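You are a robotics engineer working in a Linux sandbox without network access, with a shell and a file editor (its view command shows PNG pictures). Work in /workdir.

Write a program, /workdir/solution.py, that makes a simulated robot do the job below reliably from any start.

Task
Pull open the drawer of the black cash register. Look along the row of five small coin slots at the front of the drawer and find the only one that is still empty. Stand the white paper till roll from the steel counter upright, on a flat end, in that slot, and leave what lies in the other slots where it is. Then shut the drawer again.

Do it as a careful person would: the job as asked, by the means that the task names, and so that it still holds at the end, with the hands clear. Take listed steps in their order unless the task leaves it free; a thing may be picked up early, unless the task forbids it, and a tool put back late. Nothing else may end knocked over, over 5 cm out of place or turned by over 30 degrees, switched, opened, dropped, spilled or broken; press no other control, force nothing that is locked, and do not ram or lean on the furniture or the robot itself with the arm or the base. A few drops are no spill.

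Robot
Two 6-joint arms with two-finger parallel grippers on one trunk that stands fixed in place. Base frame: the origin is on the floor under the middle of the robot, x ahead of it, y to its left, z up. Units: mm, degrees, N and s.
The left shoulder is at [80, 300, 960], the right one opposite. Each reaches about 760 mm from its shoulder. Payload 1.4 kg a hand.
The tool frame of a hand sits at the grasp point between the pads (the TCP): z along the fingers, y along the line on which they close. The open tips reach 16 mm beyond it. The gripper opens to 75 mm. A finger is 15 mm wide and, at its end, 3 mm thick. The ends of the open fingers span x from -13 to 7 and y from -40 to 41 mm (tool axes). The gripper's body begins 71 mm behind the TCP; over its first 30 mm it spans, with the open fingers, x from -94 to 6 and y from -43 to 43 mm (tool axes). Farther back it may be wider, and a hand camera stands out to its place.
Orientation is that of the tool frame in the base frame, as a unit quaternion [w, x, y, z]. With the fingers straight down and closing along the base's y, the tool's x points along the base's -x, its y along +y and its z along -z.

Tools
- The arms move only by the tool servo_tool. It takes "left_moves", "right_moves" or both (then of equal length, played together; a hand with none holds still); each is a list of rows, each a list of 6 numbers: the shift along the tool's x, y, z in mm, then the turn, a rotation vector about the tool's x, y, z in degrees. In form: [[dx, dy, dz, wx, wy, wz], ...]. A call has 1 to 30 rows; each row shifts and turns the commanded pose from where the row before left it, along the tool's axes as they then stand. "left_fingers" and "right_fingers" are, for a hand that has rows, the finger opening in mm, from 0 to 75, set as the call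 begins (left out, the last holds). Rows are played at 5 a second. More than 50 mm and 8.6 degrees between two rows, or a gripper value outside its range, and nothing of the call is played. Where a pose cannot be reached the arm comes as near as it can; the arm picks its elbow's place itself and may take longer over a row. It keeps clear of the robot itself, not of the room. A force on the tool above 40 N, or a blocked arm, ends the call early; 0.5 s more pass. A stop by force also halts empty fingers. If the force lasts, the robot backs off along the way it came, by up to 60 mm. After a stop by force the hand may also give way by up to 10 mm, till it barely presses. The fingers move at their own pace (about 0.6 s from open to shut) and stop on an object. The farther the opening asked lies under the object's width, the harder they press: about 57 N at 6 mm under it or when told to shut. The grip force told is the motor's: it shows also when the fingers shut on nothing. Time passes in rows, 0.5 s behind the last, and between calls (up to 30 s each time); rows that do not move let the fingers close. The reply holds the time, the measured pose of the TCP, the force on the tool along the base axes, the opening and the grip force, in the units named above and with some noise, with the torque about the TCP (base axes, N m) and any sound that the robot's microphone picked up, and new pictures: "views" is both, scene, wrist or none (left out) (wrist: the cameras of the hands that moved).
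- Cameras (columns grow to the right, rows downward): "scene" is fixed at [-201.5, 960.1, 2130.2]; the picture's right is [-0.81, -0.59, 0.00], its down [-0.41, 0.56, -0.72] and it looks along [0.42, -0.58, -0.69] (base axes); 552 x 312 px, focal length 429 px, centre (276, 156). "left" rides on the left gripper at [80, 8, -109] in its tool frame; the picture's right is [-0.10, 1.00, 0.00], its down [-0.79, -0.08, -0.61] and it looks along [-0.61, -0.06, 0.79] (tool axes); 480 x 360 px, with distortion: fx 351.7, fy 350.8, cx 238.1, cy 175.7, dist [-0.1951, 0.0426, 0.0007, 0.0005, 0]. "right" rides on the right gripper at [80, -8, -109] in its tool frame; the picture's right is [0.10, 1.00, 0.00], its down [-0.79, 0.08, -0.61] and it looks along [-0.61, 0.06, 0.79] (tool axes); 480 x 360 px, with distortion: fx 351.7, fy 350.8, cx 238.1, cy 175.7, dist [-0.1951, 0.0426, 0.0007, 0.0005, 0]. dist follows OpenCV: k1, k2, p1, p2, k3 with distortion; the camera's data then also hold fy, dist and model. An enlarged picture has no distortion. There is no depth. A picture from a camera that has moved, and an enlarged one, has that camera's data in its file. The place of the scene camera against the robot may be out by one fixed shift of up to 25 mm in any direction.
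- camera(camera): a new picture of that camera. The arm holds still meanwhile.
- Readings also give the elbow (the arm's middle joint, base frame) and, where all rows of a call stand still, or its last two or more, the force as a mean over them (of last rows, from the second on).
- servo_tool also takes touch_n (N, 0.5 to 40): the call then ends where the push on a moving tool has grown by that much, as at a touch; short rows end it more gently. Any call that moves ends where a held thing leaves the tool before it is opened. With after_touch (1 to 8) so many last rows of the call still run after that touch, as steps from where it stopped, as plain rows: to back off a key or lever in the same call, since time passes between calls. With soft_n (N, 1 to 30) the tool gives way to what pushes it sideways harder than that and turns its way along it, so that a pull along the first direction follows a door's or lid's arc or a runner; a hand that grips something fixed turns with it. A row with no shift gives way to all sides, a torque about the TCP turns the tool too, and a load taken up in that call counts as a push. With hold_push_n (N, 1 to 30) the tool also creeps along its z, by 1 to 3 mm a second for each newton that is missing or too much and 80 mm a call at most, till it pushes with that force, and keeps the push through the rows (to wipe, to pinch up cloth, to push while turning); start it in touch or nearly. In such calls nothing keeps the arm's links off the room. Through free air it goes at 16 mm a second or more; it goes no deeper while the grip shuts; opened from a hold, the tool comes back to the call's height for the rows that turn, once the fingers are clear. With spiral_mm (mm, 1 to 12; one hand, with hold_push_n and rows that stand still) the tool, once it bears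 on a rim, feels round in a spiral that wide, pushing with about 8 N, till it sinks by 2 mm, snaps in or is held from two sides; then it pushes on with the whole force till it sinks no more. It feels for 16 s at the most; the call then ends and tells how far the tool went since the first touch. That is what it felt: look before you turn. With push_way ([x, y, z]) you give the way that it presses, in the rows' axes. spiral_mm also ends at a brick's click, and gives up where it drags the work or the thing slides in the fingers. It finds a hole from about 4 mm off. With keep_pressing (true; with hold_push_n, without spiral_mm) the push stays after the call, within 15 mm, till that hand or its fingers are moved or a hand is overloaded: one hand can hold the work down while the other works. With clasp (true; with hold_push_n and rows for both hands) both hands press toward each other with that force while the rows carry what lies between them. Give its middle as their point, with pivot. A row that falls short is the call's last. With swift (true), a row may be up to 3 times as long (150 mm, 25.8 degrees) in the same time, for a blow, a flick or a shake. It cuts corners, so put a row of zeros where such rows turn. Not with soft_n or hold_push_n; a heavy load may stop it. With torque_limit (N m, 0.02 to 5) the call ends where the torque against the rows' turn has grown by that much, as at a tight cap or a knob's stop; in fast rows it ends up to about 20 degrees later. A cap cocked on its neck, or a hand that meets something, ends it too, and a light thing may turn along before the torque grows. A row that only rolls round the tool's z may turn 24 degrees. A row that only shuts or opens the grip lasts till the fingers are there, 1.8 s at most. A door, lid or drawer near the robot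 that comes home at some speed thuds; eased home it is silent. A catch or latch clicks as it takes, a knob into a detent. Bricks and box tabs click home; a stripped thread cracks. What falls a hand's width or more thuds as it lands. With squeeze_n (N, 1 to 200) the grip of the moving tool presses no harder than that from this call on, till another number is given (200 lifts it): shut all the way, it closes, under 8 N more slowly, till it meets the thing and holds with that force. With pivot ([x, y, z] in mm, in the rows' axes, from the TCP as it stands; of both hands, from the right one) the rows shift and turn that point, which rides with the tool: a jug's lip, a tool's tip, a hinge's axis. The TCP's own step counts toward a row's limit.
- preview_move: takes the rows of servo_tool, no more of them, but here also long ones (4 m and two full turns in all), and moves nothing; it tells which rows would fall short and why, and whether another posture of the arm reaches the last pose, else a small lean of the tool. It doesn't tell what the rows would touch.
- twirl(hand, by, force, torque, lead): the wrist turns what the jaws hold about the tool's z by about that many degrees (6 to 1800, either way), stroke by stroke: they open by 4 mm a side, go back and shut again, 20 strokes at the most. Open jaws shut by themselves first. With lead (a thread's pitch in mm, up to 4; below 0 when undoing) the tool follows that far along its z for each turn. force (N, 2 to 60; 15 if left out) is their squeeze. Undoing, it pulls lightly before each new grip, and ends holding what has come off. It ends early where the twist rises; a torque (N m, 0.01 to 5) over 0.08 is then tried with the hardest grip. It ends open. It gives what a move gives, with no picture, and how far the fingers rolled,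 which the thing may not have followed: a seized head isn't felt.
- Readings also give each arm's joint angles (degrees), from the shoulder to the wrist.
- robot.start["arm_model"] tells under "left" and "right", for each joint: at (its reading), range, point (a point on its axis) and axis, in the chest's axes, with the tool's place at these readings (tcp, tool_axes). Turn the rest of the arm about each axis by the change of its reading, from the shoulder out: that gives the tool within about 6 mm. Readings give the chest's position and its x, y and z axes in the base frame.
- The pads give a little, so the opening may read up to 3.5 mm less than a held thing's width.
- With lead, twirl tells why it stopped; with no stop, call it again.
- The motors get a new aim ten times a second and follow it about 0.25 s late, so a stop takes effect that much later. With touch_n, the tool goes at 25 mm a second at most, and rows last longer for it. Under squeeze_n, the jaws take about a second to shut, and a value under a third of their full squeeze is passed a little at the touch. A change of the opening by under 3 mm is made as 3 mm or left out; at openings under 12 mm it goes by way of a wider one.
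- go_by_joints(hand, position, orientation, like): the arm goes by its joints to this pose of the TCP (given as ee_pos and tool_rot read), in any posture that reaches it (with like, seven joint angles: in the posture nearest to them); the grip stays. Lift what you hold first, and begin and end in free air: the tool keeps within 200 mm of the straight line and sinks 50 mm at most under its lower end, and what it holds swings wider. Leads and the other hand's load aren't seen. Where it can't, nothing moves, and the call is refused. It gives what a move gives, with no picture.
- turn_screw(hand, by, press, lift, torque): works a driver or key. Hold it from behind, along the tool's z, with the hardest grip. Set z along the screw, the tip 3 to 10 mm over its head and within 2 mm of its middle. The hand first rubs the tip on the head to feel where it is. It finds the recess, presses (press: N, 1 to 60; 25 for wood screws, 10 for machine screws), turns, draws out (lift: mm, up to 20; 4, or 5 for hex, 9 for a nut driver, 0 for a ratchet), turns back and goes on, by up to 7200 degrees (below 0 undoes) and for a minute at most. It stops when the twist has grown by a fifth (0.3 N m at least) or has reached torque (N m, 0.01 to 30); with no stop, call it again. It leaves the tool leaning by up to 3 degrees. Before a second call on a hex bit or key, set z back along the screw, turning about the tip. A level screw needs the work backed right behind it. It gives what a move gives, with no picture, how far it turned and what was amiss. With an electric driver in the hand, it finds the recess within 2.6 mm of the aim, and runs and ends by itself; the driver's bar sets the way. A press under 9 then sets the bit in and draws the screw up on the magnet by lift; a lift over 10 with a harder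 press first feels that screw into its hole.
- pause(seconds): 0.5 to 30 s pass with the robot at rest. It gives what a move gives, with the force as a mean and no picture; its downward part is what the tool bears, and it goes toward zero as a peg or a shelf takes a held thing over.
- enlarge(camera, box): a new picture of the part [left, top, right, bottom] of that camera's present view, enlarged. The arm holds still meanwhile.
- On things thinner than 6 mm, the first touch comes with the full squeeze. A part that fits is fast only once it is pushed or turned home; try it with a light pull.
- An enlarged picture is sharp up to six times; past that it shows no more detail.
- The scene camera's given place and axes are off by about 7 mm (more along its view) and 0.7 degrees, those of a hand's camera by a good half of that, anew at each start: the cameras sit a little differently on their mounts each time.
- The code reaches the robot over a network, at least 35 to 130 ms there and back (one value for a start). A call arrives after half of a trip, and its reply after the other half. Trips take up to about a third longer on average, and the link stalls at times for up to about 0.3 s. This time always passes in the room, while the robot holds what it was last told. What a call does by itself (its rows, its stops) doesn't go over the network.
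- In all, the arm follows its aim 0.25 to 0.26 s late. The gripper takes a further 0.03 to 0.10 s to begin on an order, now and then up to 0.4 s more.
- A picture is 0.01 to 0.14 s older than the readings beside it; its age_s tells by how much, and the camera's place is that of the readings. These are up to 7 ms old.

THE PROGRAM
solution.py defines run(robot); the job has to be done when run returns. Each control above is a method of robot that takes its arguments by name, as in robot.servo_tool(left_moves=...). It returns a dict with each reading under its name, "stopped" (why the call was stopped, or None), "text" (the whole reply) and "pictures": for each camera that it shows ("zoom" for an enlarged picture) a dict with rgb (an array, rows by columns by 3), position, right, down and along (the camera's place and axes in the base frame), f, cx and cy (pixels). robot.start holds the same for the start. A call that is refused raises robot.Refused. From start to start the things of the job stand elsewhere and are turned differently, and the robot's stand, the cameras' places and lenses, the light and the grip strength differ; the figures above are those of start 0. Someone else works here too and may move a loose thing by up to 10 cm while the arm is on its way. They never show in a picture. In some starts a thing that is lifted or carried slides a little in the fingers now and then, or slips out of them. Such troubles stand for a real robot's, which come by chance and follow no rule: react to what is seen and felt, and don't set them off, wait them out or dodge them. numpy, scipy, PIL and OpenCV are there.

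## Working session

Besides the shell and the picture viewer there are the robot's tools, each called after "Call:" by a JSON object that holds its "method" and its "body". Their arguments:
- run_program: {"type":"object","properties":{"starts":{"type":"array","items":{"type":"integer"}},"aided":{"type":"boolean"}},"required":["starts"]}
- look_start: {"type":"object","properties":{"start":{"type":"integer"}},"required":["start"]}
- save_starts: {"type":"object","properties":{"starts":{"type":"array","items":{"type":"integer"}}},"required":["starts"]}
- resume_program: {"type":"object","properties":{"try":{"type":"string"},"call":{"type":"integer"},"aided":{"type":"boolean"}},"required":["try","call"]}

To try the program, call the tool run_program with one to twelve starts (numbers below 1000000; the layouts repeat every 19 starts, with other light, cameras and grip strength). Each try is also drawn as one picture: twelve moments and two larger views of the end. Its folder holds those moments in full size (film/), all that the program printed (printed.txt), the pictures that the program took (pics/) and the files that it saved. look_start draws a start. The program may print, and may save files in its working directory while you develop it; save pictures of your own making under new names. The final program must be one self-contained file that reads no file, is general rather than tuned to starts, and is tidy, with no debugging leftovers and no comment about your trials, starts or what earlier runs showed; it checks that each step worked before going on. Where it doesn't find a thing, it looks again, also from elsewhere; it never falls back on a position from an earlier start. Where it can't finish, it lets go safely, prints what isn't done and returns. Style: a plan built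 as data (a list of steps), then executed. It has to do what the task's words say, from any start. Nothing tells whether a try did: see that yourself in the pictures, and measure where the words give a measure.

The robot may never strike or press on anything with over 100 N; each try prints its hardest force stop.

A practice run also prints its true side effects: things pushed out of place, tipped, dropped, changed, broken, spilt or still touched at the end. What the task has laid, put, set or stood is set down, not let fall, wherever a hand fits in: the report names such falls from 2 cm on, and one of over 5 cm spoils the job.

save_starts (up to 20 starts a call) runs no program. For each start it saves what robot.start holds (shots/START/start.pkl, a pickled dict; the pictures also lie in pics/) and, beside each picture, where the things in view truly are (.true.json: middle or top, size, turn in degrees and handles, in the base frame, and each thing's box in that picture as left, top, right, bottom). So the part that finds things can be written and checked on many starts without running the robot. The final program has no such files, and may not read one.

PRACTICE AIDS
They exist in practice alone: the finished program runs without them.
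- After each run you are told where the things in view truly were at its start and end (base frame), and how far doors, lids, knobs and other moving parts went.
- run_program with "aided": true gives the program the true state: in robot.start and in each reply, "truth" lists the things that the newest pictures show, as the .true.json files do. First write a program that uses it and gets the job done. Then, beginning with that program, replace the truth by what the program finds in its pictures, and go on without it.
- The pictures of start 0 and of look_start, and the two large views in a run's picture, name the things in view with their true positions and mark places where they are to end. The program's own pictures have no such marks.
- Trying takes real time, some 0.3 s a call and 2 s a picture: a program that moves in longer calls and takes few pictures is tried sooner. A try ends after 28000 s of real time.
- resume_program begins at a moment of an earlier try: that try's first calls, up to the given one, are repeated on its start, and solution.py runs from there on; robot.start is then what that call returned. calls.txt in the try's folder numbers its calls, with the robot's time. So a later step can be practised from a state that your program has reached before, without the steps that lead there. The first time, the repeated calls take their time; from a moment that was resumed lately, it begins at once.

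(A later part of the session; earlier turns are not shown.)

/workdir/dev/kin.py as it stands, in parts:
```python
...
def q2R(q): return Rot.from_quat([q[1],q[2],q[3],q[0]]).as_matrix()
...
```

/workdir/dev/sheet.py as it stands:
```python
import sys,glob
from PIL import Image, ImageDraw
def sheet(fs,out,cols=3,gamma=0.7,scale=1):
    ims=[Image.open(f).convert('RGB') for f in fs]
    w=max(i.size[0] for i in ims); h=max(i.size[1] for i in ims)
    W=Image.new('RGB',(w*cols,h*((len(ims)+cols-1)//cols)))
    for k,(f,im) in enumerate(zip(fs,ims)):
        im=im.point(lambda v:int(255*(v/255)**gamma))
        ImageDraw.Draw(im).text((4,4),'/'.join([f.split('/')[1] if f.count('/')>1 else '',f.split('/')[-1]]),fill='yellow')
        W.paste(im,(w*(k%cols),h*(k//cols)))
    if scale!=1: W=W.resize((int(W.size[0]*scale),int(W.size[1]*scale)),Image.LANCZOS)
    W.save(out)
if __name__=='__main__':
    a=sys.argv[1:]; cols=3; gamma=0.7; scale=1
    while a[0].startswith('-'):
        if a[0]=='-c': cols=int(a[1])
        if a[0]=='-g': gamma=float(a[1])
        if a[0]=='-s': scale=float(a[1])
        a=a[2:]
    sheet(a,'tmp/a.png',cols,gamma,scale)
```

```bash
cd /workdir; ls runs/009_start11 runs/009_start11/pics; python3 dev/sheet.py -c 4 -g 0.7 $(ls runs/009_start11/pics/*.png)
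```

```text
runs/009_start11:
calls.txt
film
film.png
log.pkl
pics
printed.txt
solution.py

runs/009_start11/pics:
000_left.json
000_left.png
000_right.json
000_right.png
000_scene.json
000_scene.png
001_zoom.json
001_zoom.png
002_zoom.json
002_zoom.png
004_right.json
004_right.png
006_zoom.json
006_zoom.png
008_right.json
008_right.png
014_right.json
014_right.png
015_right.json
015_right.png
017_right.json
017_right.png
022_right.json
022_right.png
025_zoom.json
025_zoom.png
026_zoom.json
026_zoom.png
027_zoom.json
027_zoom.png
029_left.json
029_left.png
030_left.json
030_left.png
032_left.json
032_left.png
```

View /workdir/tmp/a.png

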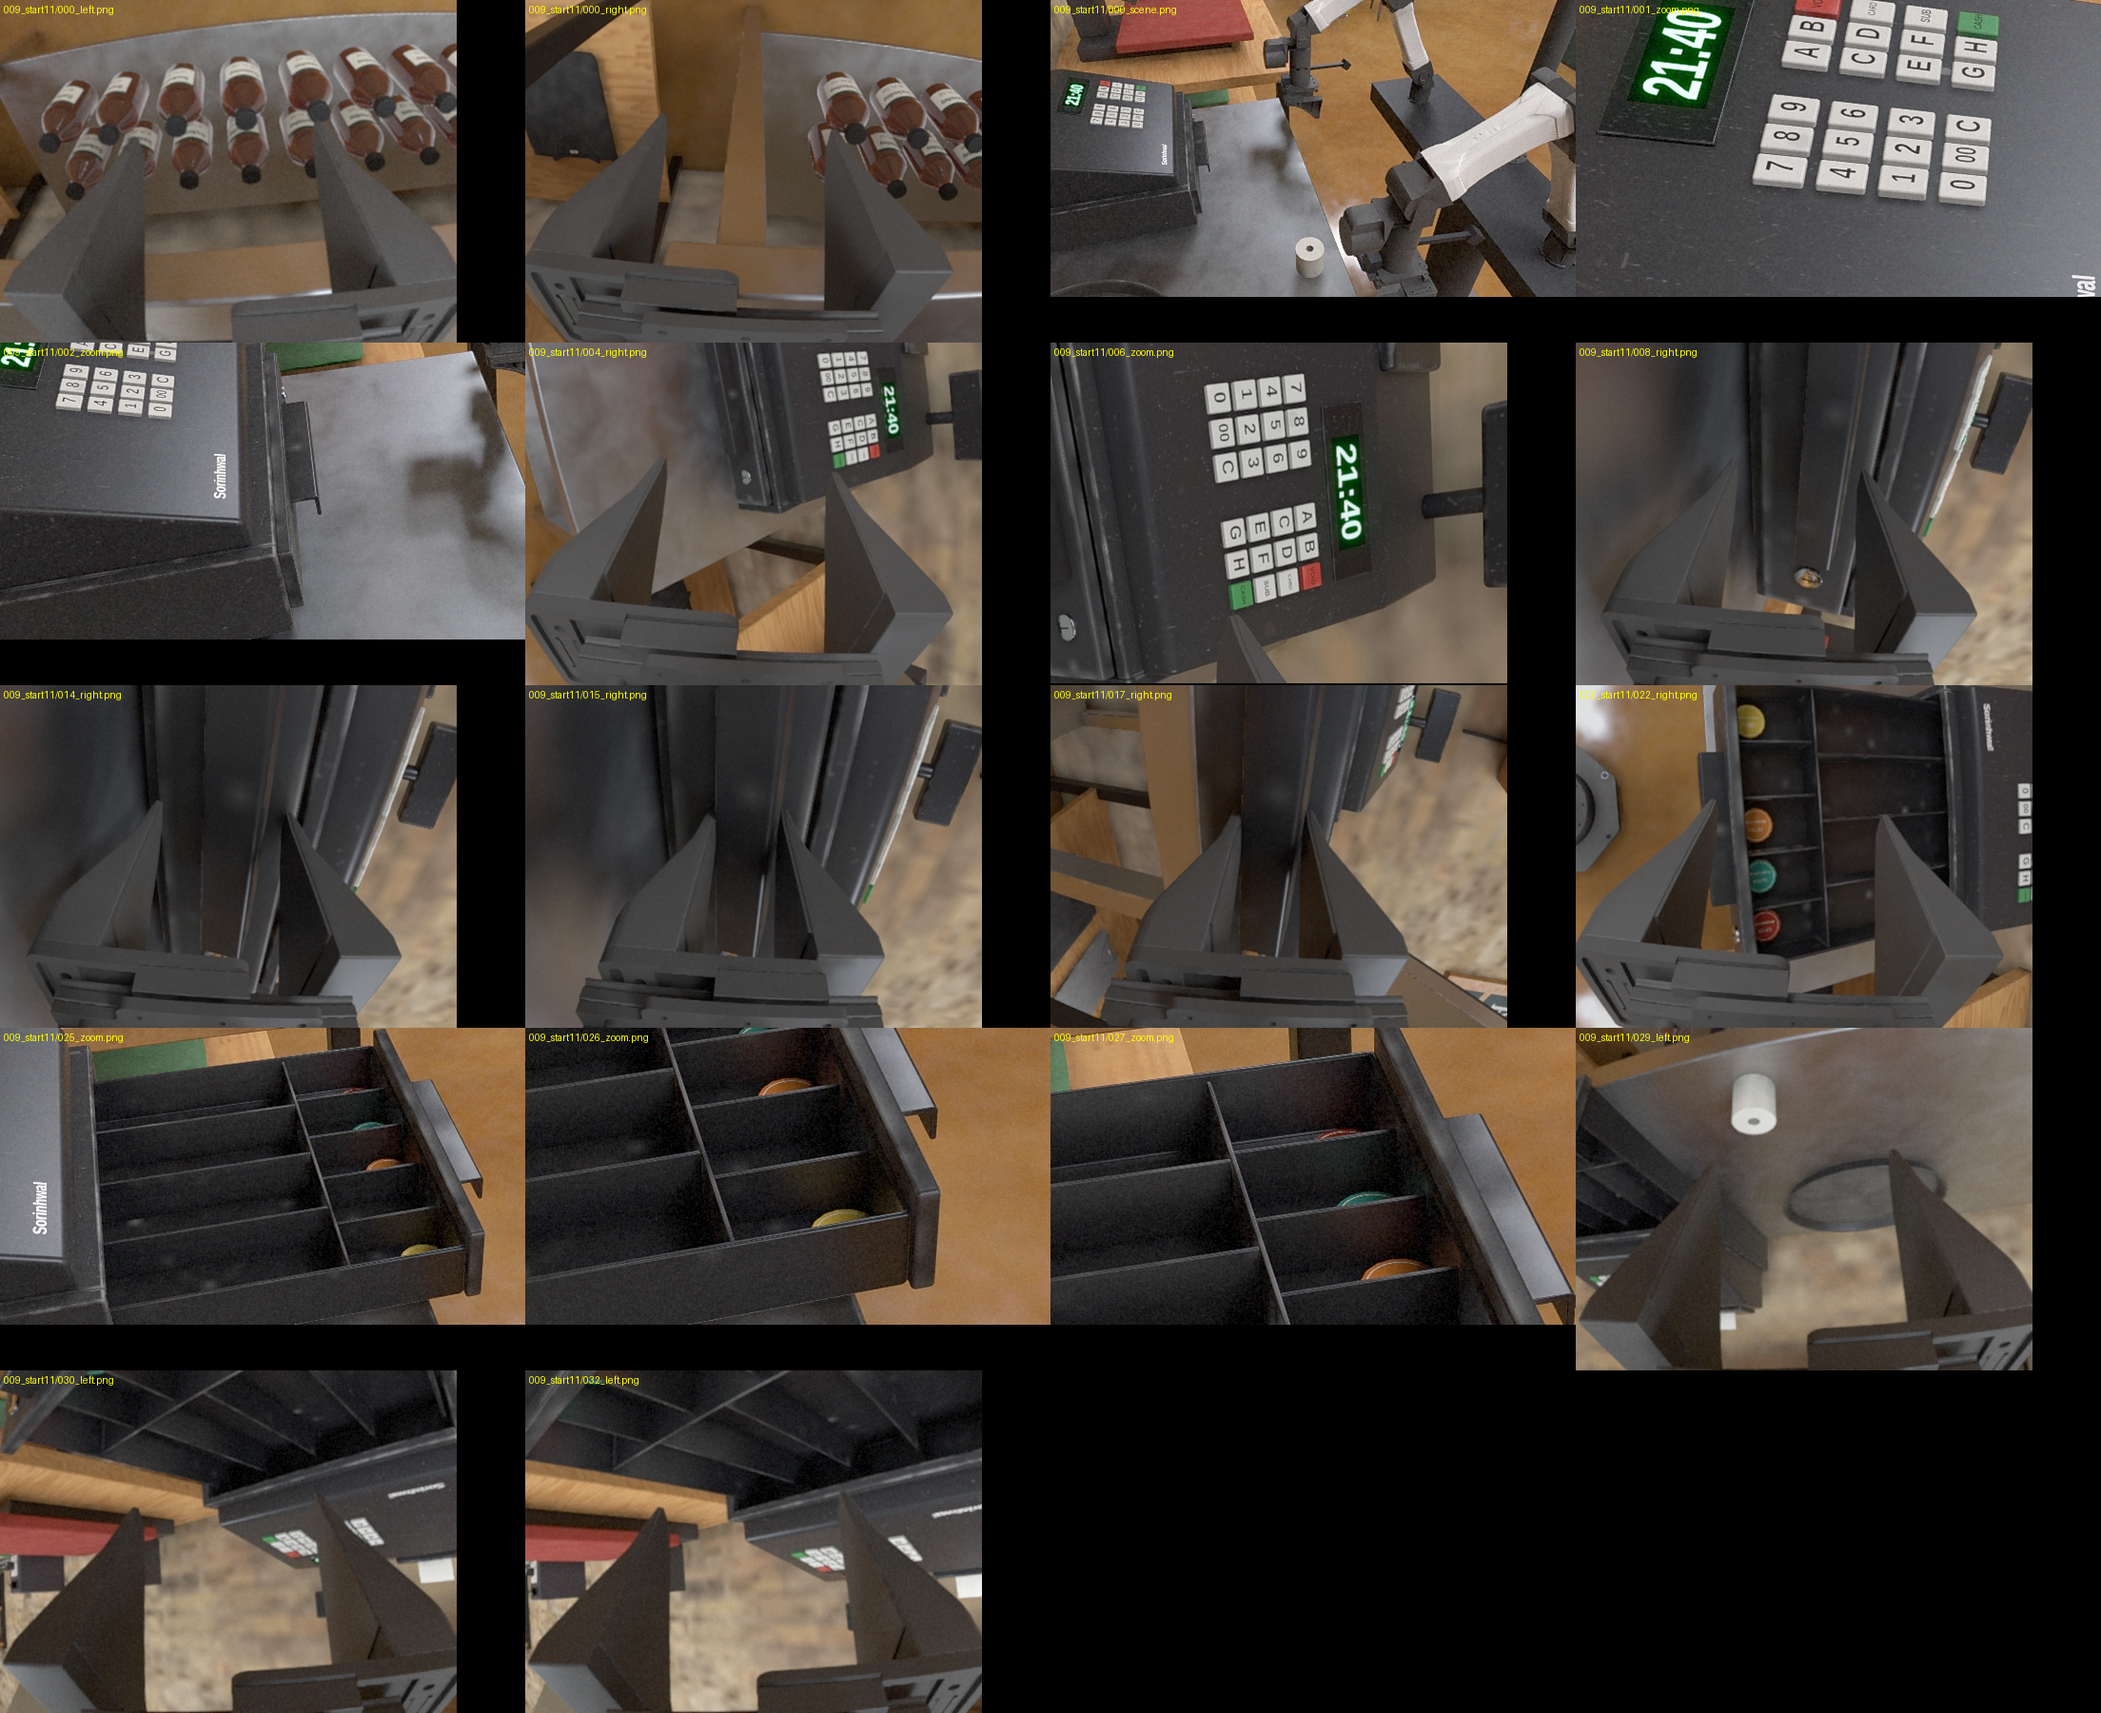

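```bash
cd /workdir; python3 -c "
import pickle,numpy as np
s=pickle.load(open('shots/0/start.pkl','rb'))
print(s.keys())
for k in ['left','right']:
    m=s['arm_model'][k]
    for a in m: print(k,a,np.round(m[a],3).tolist())
print({k:v for k,v in s['pictures']['left'].items() if k!='rgb'})
"; cat runs/009_start11/calls.txt | cut -c1-150 | head -40
```

```text
dict_keys(['stopped', 'text', 'time_s', 'left_ee_pos', 'left_tool_rot', 'left_contact_force', 'left_ft_torque', 'left_opening', 'left_grip_force', 'left_joint angles', 'left_elbow', 'right_ee_pos', 'right_tool_rot', 'right_contact_force', 'right_ft_torque', 'right_opening', 'right_grip_force', 'right_joint angles', 'right_elbow', 'chest position', 'chest axes', 'pictures', 'arm_model'])
left at [0.3, 26.72, 0.0, 93.31, 59.83, 90.25, -0.27]
left range [[-148.0, 173.0], [-88.0, 118.0], [0.0, 0.0], [2.0, 175.0], [-88.0, 88.0], [2.0, 178.0], [-118.0, 118.0]]
left point [[60.0, 300.0, -40.9], [80.0, 299.9, 0.0], [80.0, 299.9, 0.0], [198.7, 299.3, 235.8], [440.8, 298.0, 165.1], [480.5, 297.8, 91.2], [441.1, 298.2, 55.8]]
left axis [[0.0, 0.0, -1.0], [0.005, 1.0, 0.0], [0.0, 0.0, 0.0], [0.005, 1.0, 0.0], [0.005, 1.0, 0.0], [1.0, -0.005, 0.002], [-0.002, -0.004, 1.0]]
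1 0.1 s enlarge
2 0.1 s enlarge
3 1.5 s servo_tool
4 5.1 s servo_tool
5 5.2 s enlarge
6 7.6 s servo_tool
7 8.8 s servo_tool
8 10.4 s servo_tool
9 11.3 s servo_tool
10 12.3 s servo_tool
11 13.6 s servo_tool
12 14.4 s servo_tool
13 16.0 s servo_tool
14 20.4 s servo_tool
15 22.4 s servo_tool
16 23.1 s servo_tool
17 24.4 s servo_tool
18 26.7 s servo_tool
19 30.1 s servo_tool
20 30.2 s enlarge
21 30.3 s enlarge
22 30.4 s enlarge
23 31.8 s servo_tool
24 32.9 s servo_tool
25 35.4 s servo_tool
26 36.4 s servo_toolTraceback (most recent call last):
  File "<string>", line 7, in <module>
    for a in m: print(k,a,np.round(m[a],3).tolist())
                          ~~~~~~~~^^^^^^^^
    return _wrapfunc(a, 'round', decimals=decimals, out=out)
    return _wrapit(obj, method, *args, **kwds)
    result = getattr(arr, method)(*args, **kwds)
numpy._core._exceptions._UFuncOutputCastingError: Cannot cast ufunc 'multiply' output from dtype('float64') to dtype('bool') with casting rule 'same_kind'
```

```bash
cd /workdir; cat > dev/logs.py <<'E'
import pickle,glob,numpy as np
def load(n): return pickle.load(open(glob.glob(f'/workdir/runs/{n}')[0]+'/log.pkl','rb'))
def pic(log,tag,name,k=0):
    return [(e[4]['pictures'][name],e[4]) for e in log if e[0]==tag and name in e[4].get('pictures',{})][k]
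def show(ims,cols=3,gamma=1,scale=1,out='/workdir/tmp/a.png'):
    import cv2
    h=max(i.shape[0] for i in ims); w=max(i.shape[1] for i in ims)
    W=np.zeros((h*((len(ims)+cols-1)//cols),w*cols,3),np.uint8)
    for k,im in enumerate(ims):
        if im.ndim==2: im=np.dstack([im]*3)
        im=(255*(np.clip(im,0,255)/255.)**gamma).astype(np.uint8)
        W[h*(k//cols):h*(k//cols)+im.shape[0],w*(k%cols):w*(k%cols)+im.shape[1]]=im
    if scale!=1: W=cv2.resize(W,None,fx=scale,fy=scale,interpolation=cv2.INTER_CUBIC if scale>1 else cv2.INTER_AREA)
    cv2.imwrite(out,W[...,::-1])
E
python3 - <<'E'
import sys; sys.path.insert(0,'dev')
from logs import *
ims=[]
for n in ['008_start6','008_start8','009_start11','009_start13','009_start14','009_start15','009_start18']:
    L=load(n)
    p,r=pic(L,'hover','left',1); print(n,r['left_ee_pos'],r['left_joint angles'])
    ims+=[p['rgb'],pic(L,'top','right')[0]['rgb']]
show(ims,4,0.6)
E
python3 - <<'E'
import json,numpy as np
for s in range(19):
    t=json.load(open(f'/workdir/shots/{s}/pics/000_scene.true.json'))
    t=t if isinstance(t,list) else t.get('things',t)
    h=[x for x in t if 'drawer' in x['name']]; r=[x for x in t if 'roll' in x['name']]
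    print(s,h[0]['handles'] if h else None,[ (k,v) for k,v in r[0].items() if k in('middle','top')] if r else None)
E
```

```text
008_start6 [512.9, -37.1, 1041.6] [36.7, 51.4, 0.0, 21.7, 66.7, 90.2, 0.6]
008_start8 [498.2, -32.9, 1044.5] [37.3, 54.0, 0.0, 14.2, 74.3, 90.9, 2.1]
009_start11 [512.0, -34.9, 1046.6] [36.6, 52.7, 0.0, 17.7, 69.3, 90.4, 0.5]
009_start13 [484.6, -64.8, 1056.8] [40.8, 52.7, 0.0, 15.4, 70.8, 90.5, 1.1]
009_start14 [508.6, -27.5, 1057.1] [36.2, 52.4, 0.0, 15.6, 71.7, 90.2, 0.4]
009_start15 [514.8, -36.4, 1042.6] [36.5, 53.5, 0.0, 17.4, 68.8, 90.3, 0.3]
009_start18 [509.5, -28.4, 1050.7] [36.2, 53.0, 0.0, 15.8, 71.6, 90.2, 0.2]
0 [[706.0, -50.0, 956.0]] []
1 [[656.0, -100.0, 956.0]] []
2 [[706.0, -100.0, 956.0]] []
3 [[706.0, -150.0, 956.0]] []
4 [[756.0, -50.0, 956.0]] []
5 [[656.0, -100.0, 956.0]] []
6 [[706.0, -100.0, 956.0]] []
7 [[706.0, -100.0, 956.0]] []
8 [[706.0, -150.0, 956.0]] []
9 [[706.0, -100.0, 956.0]] []
10 [[656.0, -50.0, 956.0]] []
11 [[706.0, -100.0, 956.0]] []
12 [[656.0, -50.0, 956.0]] []
13 [[656.0, -150.0, 956.0]] []
14 [[706.0, -100.0, 956.0]] []
15 [[706.0, -100.0, 956.0]] []
16 [[706.0, -100.0, 956.0]] []
17 [[756.0, -100.0, 956.0]] []
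18 [[706.0, -100.0, 956.0]] []
```

View /workdir/tmp/a.png

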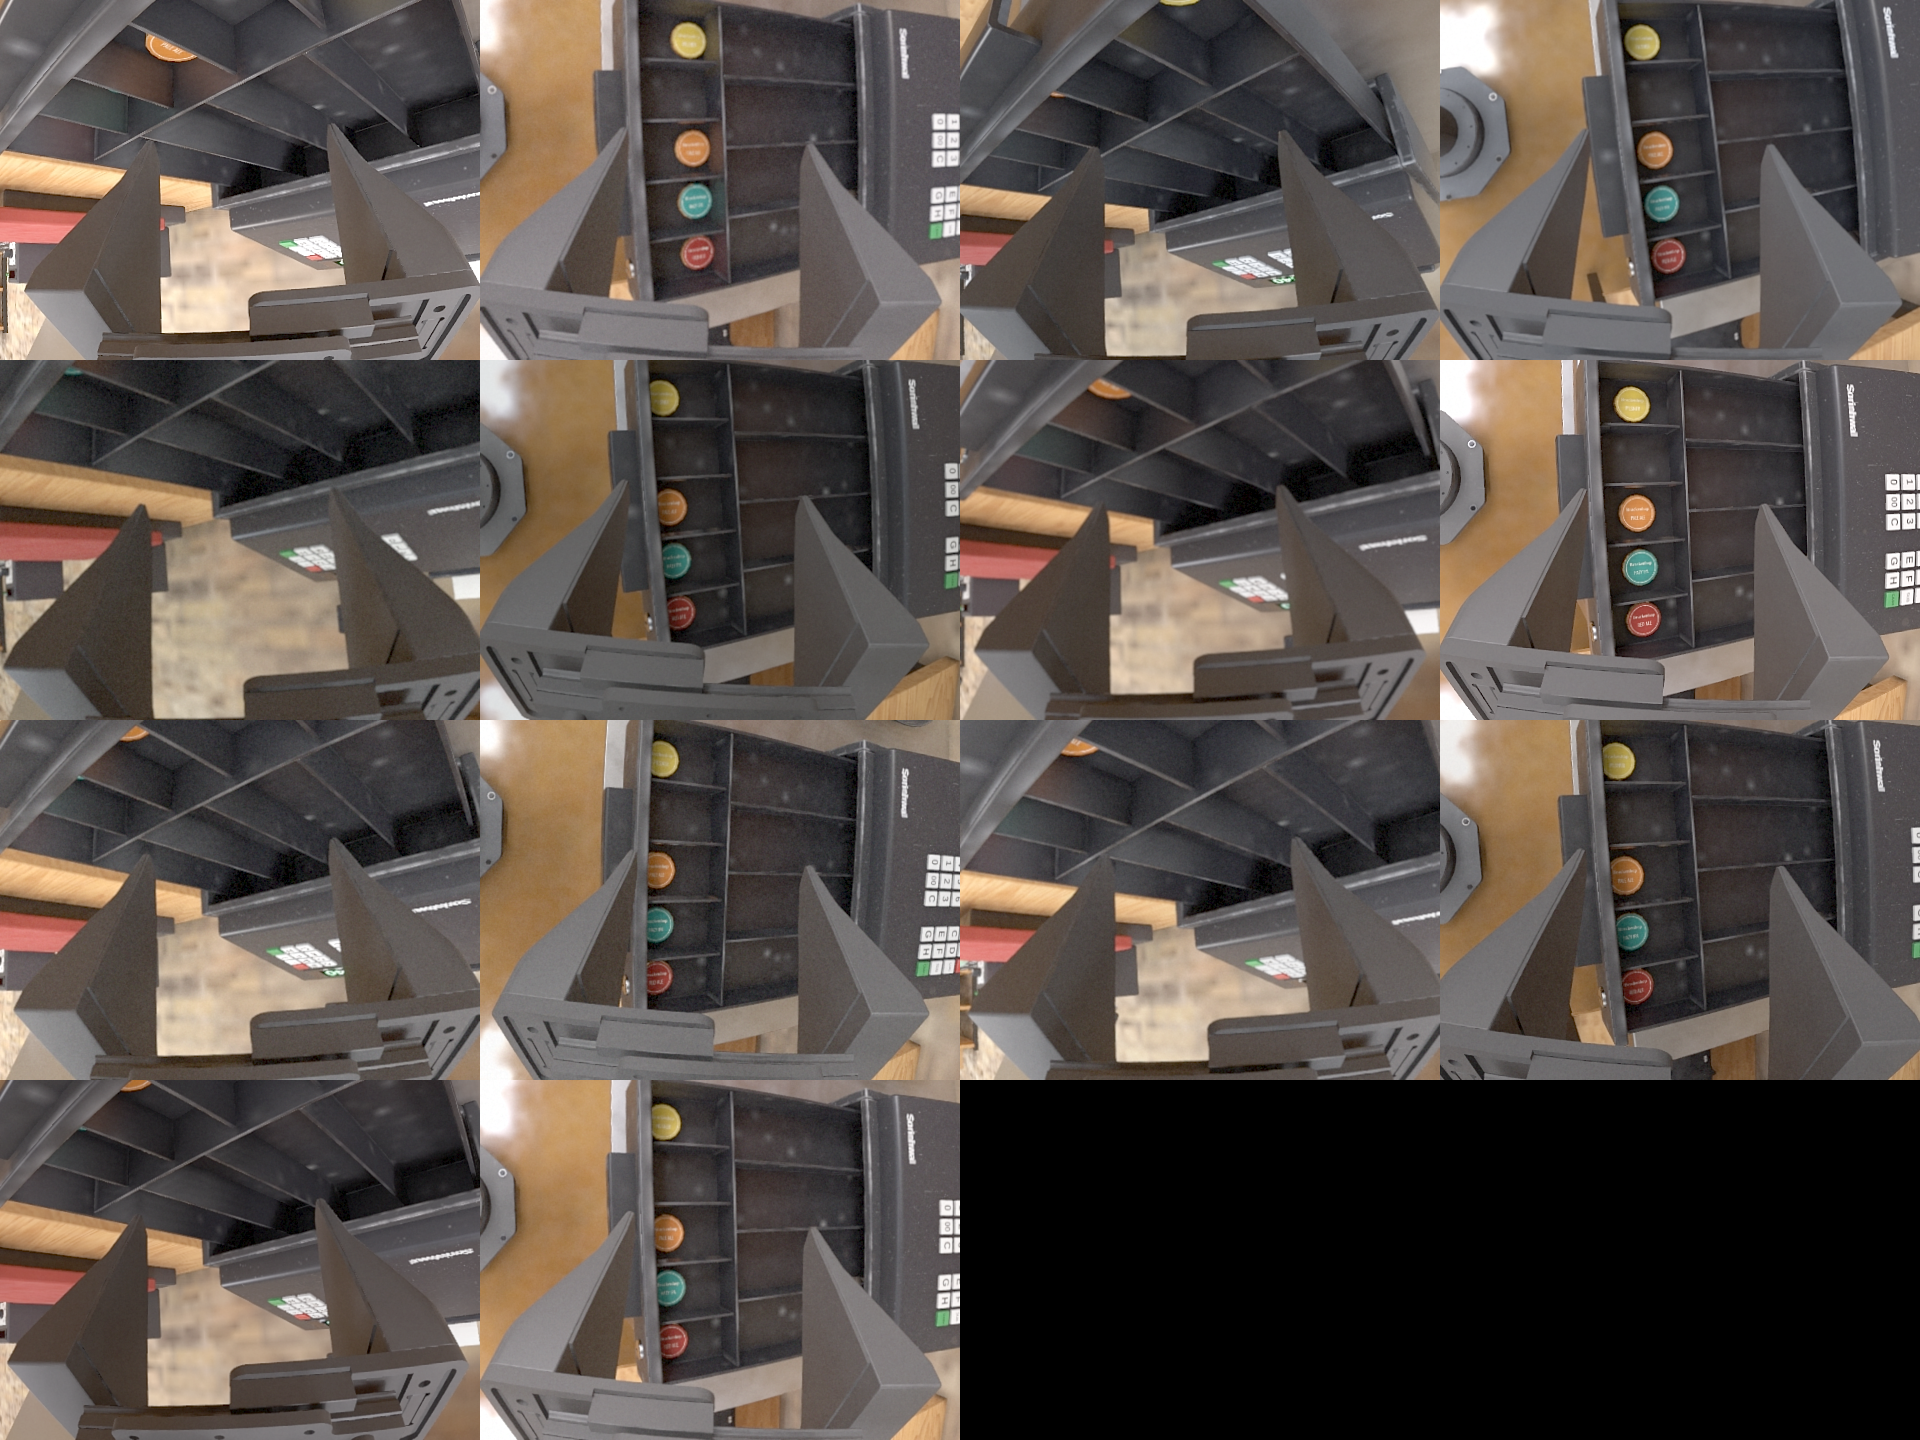

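```bash
cd /workdir; python3 - <<'E'
import sys; sys.path.insert(0,'dev')
from logs import *
from kin import *
import cv2
ims=[]
def project(c,P):
    X=(np.atleast_2d(P)-c['position'])@np.c_[c['right'],c['down'],c['along']]; x=X[:,:2]/X[:,2:]
    r2=(x**2).sum(1,keepdims=True); x=x*(1+c['dist'][0]*r2+c['dist'][1]*r2**2)
    return x*c['f']+[c['cx'],c['cy']]
for s in [0,1,2]:
    st=pickle.load(open(f'shots/{s}/start.pkl','rb'))
    for side in ['left','right']:
        c=st['pictures'][side]; p=np.array(st[side+'_ee_pos']); R=q2R(st[side+'_tool_rot'])
        print(s,side,((np.array(c['position'])-p)@R).round(1),(np.array(c['along'])@R).round(3),(np.array(c['right'])@R).round(3),c['f'],c['fy'],c['cx'],c['cy'],c['dist'])
        im=cv2.resize(c['rgb'],None,fx=2,fy=2,interpolation=cv2.INTER_CUBIC)
        for y in (-37.5,37.5):
            for x,z in [(6,16),(-1,16),(6,0),(6,-30),(6,-60),(-13,-10)]:
                u=project(c,p+R@[x,y,z])[0]*2
                cv2.circle(im,tuple(int(v) for v in u),2,(255,0,0) if x==6 else (0,255,0),-1)
        ims.append(im[180:])
show(ims,2,0.7)
E
```

```text
0 left [  80.8    7.7 -108.8] [-0.609 -0.059  0.791] [-0.097  0.995 -0.   ] 351.7 350.8 238.1 175.7 [-0.1951  0.0426  0.0007  0.0005  0.    ]
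0 right [  79.9   -6.5 -108.6] [-0.608  0.06   0.791] [0.099 0.995 0.001] 351.7 350.8 238.1 175.7 [-0.1951  0.0426  0.0007  0.0005  0.    ]
1 left [  80.4    7.5 -109.2] [-0.609 -0.06   0.79 ] [-0.099  0.995 -0.001] 351.7 350.8 238.1 175.7 [-0.1951  0.0426  0.0007  0.0005  0.    ]
1 right [  80.3   -6.8 -108.6] [-0.608  0.06   0.792] [ 0.098  0.995 -0.   ] 351.7 350.8 238.1 175.7 [-0.1951  0.0426  0.0007  0.0005  0.    ]
2 left [  79.7    8.  -108.8] [-0.608 -0.06   0.791] [-0.098  0.995  0.   ] 351.7 350.8 238.1 175.7 [-0.1951  0.0426  0.0007  0.0005  0.    ]
2 right [  80.    -9.  -108.7] [-0.608  0.06   0.791] [ 0.097  0.995 -0.001] 351.7 350.8 238.1 175.7 [-0.1951  0.0426  0.0007  0.0005  0.    ]
```

View /workdir/tmp/a.png

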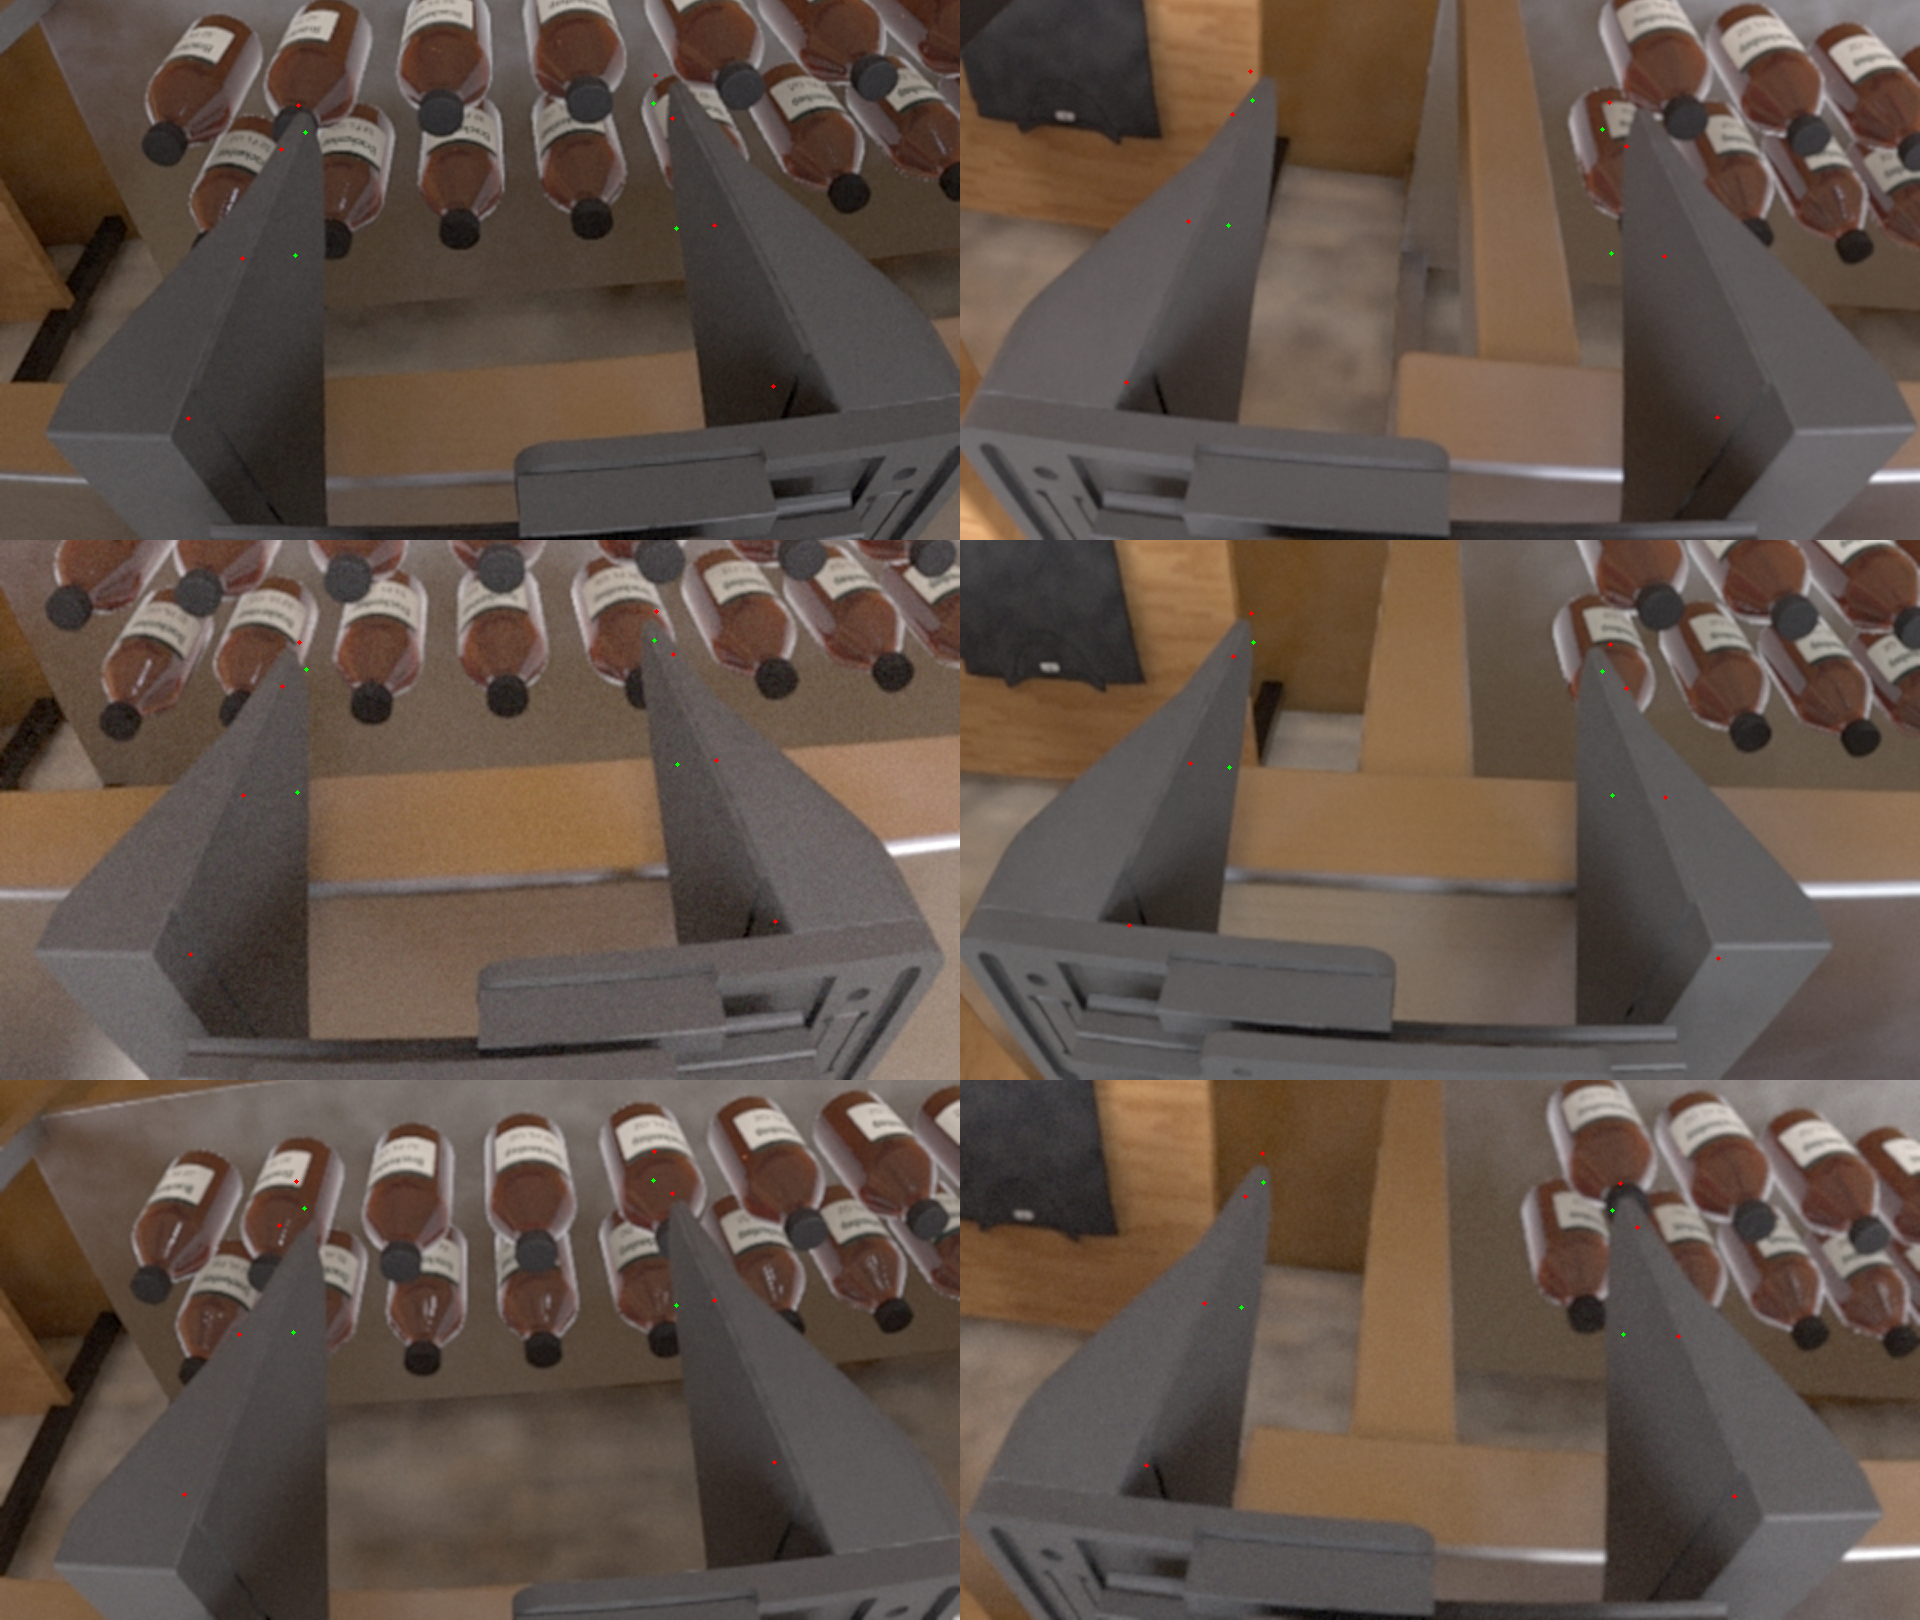

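```bash
cd /workdir; cat > dev/v0.py <<'E'
import cv2
import numpy as np
from scipy.optimize import least_squares
from scipy.spatial.transform import Rotation


def rot(vector):
    """Rotation matrix of a rotation vector in degrees."""
    return Rotation.from_rotvec(vector, degrees=True).as_matrix()


def rotvec(matrix):
    return Rotation.from_matrix(matrix).as_rotvec(degrees=True)


def unit(v):
    return v / np.linalg.norm(v, axis=-1, keepdims=True)


def grid(*axes):
    return np.stack(np.meshgrid(*axes, indexing='ij'), -1).reshape(-1, len(axes))


def sample(image, uv):
    """Bilinear samples of an image at pixels uv[..., 2]."""
    flat = np.asarray(uv, np.float32).reshape(-1, 1, 2)
    parts = [cv2.remap(image, flat[i:i + 30000], None, cv2.INTER_LINEAR, borderMode=cv2.BORDER_REPLICATE)
             for i in range(0, len(flat), 30000)]
    return np.concatenate(parts).reshape(uv.shape[:-1] + image.shape[2:])


class View:
    def __init__(self, picture):
        self.rgb = np.asarray(picture['rgb'], np.float32)
        self.size = np.array(self.rgb.shape[1::-1])
        self.p = np.array(picture['position'], float)
        self.R = Rotation.from_matrix(np.c_[picture['right'], picture['down'], picture['along']]).as_matrix()
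        self.f = np.array([picture['f'], picture.get('fy', picture['f'])])
        self.c = np.array([picture['cx'], picture['cy']])
        self.dist = np.array(picture.get('dist', np.zeros(5)), float)

    def pixels(self, local):
        x = local[..., :2] / np.maximum(local[..., 2:], 1.0)
        k1, k2, p1, p2, k3 = self.dist
        r2 = (x * x).sum(-1, keepdims=True)
        x = x * (1 + r2 * (k1 + r2 * (k2 + r2 * k3)) + 2 * (x @ [p2, p1])[..., None]) + r2 * [p2, p1]
        return x * self.f + self.c

    def project(self, points):
        return self.pixels((points - self.p) @ self.R)

    def ray(self, uv):
        x = cv2.undistortPoints(((np.asarray(uv, float) - self.c) / self.f).reshape(-1, 1, 2), np.eye(3), self.dist)[:, 0]
        return unit(np.c_[x, np.ones(len(x))] @ self.R.T)
E
cat > dev/fing.py <<'E'
import sys; sys.path.insert(0,'dev')
from logs import *
from v0 import *
from kin import q2R
def mount(side):
    s=1 if side=='left' else -1
    a=unit(np.array([-0.6085,-0.06*s,0.791])); r=np.array([-0.098*s,0.995,0]); r=unit(r-a*(r@a))
    return np.array([80,8*s,-108.8]),np.c_[r,np.cross(a,r),a]
st=pickle.load(open('shots/1/start.pkl','rb'))
v=View(st['pictures']['right']); v.p,v.R=mount('right')
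def back(uv,ax,val):
    r=v.ray(uv); return v.p+r*((val-v.p[ax])/r[:,ax])[:,None]
print(back([[141.5,131],[110,172.5],[21.5,249]],0,5).round(1))
print(back([[320,145],[350,186],[418.5,257]],0,5).round(1))
print(back([[146,140],[129,282.5]],1,-37.5).round(1))
print(back([[309,165],[308.5,335]],1,37.5).round(1))
E
python3 dev/fing.py
```

```text
[[  5.  -40.1  13.5]
 [  5.  -44.8 -15.1]
 [  5.  -60.2 -51.7]]
[[  5.   33.8  14.1]
 [  5.   40.1 -12.2]
 [  5.   54.5 -44.8]]
[[  3.3 -37.5   9.6]
 [-31.  -37.5 -34.2]]
[[-18.8  37.5  33. ]
 [-63.1  37.5 -34.7]]
```

```bash
cd /workdir; cat > dev/fing.py <<'E'
import sys; sys.path.insert(0,'dev')
from logs import *
from v0 import *
from kin import q2R
np.set_printoptions(precision=1,suppress=True,linewidth=200)
def mount(side):
    s=1 if side=='left' else -1
    a=unit(np.array([-0.6085,-0.06*s,0.791])); r=np.array([-0.098*s,0.995,0]); r=unit(r-a*(r@a))
    return np.array([80,8*s,-108.8]),np.c_[r,np.cross(a,r),a]
def segs(m,half=37.5):
    S=np.array([[[5,m[0],11],[5,m[1],-10]],[[5,m[2],-18],[5,m[3],-46]],[[m[4],0,8],[m[5],0,-30]]],float)+[0,half,0]
    return np.r_[S,S*[1,-1,1]]
def cal(pics,side,m,ret=False,start=None):
    S=segs(m); p0,R=mount(side)
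    t=np.linspace(0,1,14)[:,None,None]; P=(S[:,0]*(1-t)+S[:,1]*t)
    v=View(pics[0]); v.p,v.R=p0,R
    d=unit(v.project(S[:,1])-v.project(S[:,0])); n=d[:,::-1]*[1,-1]
    maps=[0]*len(S)
    for c in pics:
        g=cv2.GaussianBlur(np.log(View(c).rgb+12),(0,0),1.0)
        gx,gy=cv2.Sobel(g,-1,1,0,scale=1/8),cv2.Sobel(g,-1,0,1,scale=1/8)
        for k in range(len(S)):
            a=np.linalg.norm(gx*n[k,0]+gy*n[k,1],axis=2); b=np.linalg.norm(gx*d[k,0]+gy*d[k,1],axis=2)
            maps[k]=maps[k]+(np.sqrt(a)-np.sqrt(b)).astype(np.float32)
    best=np.zeros(3) if start is None else start
    for step,nn in ((1.0,11),(0.2,6))[0 if start is None else 1:]:
        a=np.arange(-nn,nn+1)*step; G=best+grid(a,a,a)@R.T
        uv=v.project(P[None]-G[:,None,None])
        sc=sum(sample(maps[k],uv[:,:,k]).mean(1) for k in range(len(S)))/len(S)/len(pics)
        best=G[sc.argmax()]
    if ret:
        v.p=p0+best; out=[]
        uv=v.project(P); o=np.arange(-4,4.1,.25)
        for k in range(len(S)):
            pr=sample(maps[k],uv[:,k,None]+o[:,None]*n[k])
            out.append([(o[pr[a:b].mean(0).argmax()],pr[a:b].mean(0).max()) for a,b in((0,7),(7,14))])
        return best,sc.max(),np.array(out),uv,n
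    return best,sc.max()
if __name__=='__main__':
    m=np.array([0.5,4,6,19,-6,-42.])
    D=[(pickle.load(open(f'shots/{s}/start.pkl','rb'))['pictures'][side],side) for s in range(19) for side in('left','right')]
    for it in range(3):
        F=[cal([c],side,m,True) for c,side in D]
        B=np.array([f[0] for f in F])
        print(it,m,'meanL',B[::2].mean(0),'meanR',B[1::2].mean(0),'sd',B.std(0),'score',np.mean([f[1] for f in F]))
        def res(x):
            mm=x[:6]; O=x[6:].reshape(-1,3); out=[]
            for (c,side),f,o in zip(D,F,O):
                v=View.__new__(View); v.f=np.array([c['f'],c['fy']]); v.c=np.array([c['cx'],c['cy']]); v.dist=np.array(c['dist']); p0,v.R=mount(side); v.p=p0+o
                S=segs(mm); t=np.linspace(0,1,14)[:,None,None]; uv=v.project(S[:,0]*(1-t)+S[:,1]*t)
                e=((uv-f[3])*f[4]).sum(-1); e=np.c_[e[:7].mean(0),e[7:].mean(0)]-f[2][...,0]
                out+=list(e.ravel()/0.5)+list(o/3)
            return np.array(out)
        r=least_squares(res,np.r_[m,B.ravel()],loss='soft_l1',max_nfev=8); m=r.x[:6]
        print('   resid',np.median(np.abs(r.fun.reshape(-1,15)[:,:12]))*.5, np.round(m,2).tolist())
    ims=[]
    for (c,side),f in list(zip(D,F))[:12]:
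        im=c['rgb'].copy()
        for u in f[3].reshape(-1,2): im[int(round(u[1])),int(round(u[0]))]=(255,0,0)
        ims.append(im[100:320]); 
    show(ims,3,0.8,1.3)
    print(np.c_[B,[f[1]*100 for f in F]].reshape(19,8))
E
python3 dev/fing.py
```

```text
0 [  0.5   4.    6.   19.   -6.  -42. ] meanL [-3.2 -0.7 -1.6] meanR [-3.   0.3 -2.9] sd [3.3 2.5 3.7] score 0.18578514
   resid 0.2834033707296334 [1.8, 5.17, 7.45, 19.16, -15.54, -39.47]
1 [  1.8   5.2   7.4  19.2 -15.5 -39.5] meanL [-2.4 -0.6 -1.6] meanR [-2.2  0.3 -2.6] sd [3.3 2.5 3.6] score 0.25336662
   resid 0.27762164650670873 [2.61, 6.14, 9.02, 20.76, -15.88, -40.52]
2 [  2.6   6.1   9.   20.8 -15.9 -40.5] meanL [-1.7 -0.5  0.1] meanR [-1.5  0.3 -0.5] sd [3.3 2.5 3.7] score 0.26365542
   resid 0.284544190391448 [2.55, 6.14, 9.05, 20.68, -16.28, -40.78]
[[-0.6 -2.9  2.1 27.2 -2.7 -3.5  1.4 26.8]
 [ 0.4  1.9 -1.8 24.1  3.1  3.5 -5.2 27. ]
 [ 5.7 -2.3  7.  24.8  0.9 -1.5  1.3 27.5]
 [ 0.3  1.8  0.4 26.4 -6.  -1.4 -1.  28.9]
 [ 0.1 -3.4 -3.  25.4 -4.4  2.6 -1.5 27.5]
 [-1.2  1.7 -2.9 22.8 -1.6 -0.8  2.6 28.1]
 [-1.1 -1.3 -3.3 29.  -1.7  0.8  0.4 28.2]
 [-3.3 -2.1  0.9 20.6  4.7 -0.3  1.4 27.2]
 [-2.6  4.   3.1 24.2 -1.   0.3 -0.  28.7]
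 [-4.  -3.4  6.5 25.8 -8.2  1.8 -0.4 28. ]
 [ 1.7  4.  -3.  29.8 -7.  -1.3  2.3 23.6]
 [-4.5 -0.   5.9 22.1 -1.5  2.2 -6.3 26.8]
 [ 1.9 -2.4 -5.1 22.6  3.5  4.5 -6.2 27.9]
 [-0.6  3.4 -3.  24.3  0.5  2.  -1.8 34.7]
 [-5.1 -1.1 -0.8 22.4  2.9 -1.1 -5.5 30.6]
 [-6.7 -1.3  2.3 23.8 -6.3 -0.2  8.1 25.7]
 [-3.9 -5.4 -1.9 25.  -4.5  0.   3.1 28.5]
 [-4.5 -5.1  3.5 26.4 -0.1 -1.2 -3.6 27.7]
 [-3.5  3.7 -5.2 23.3  0.  -1.   1.1 28.6]]
```

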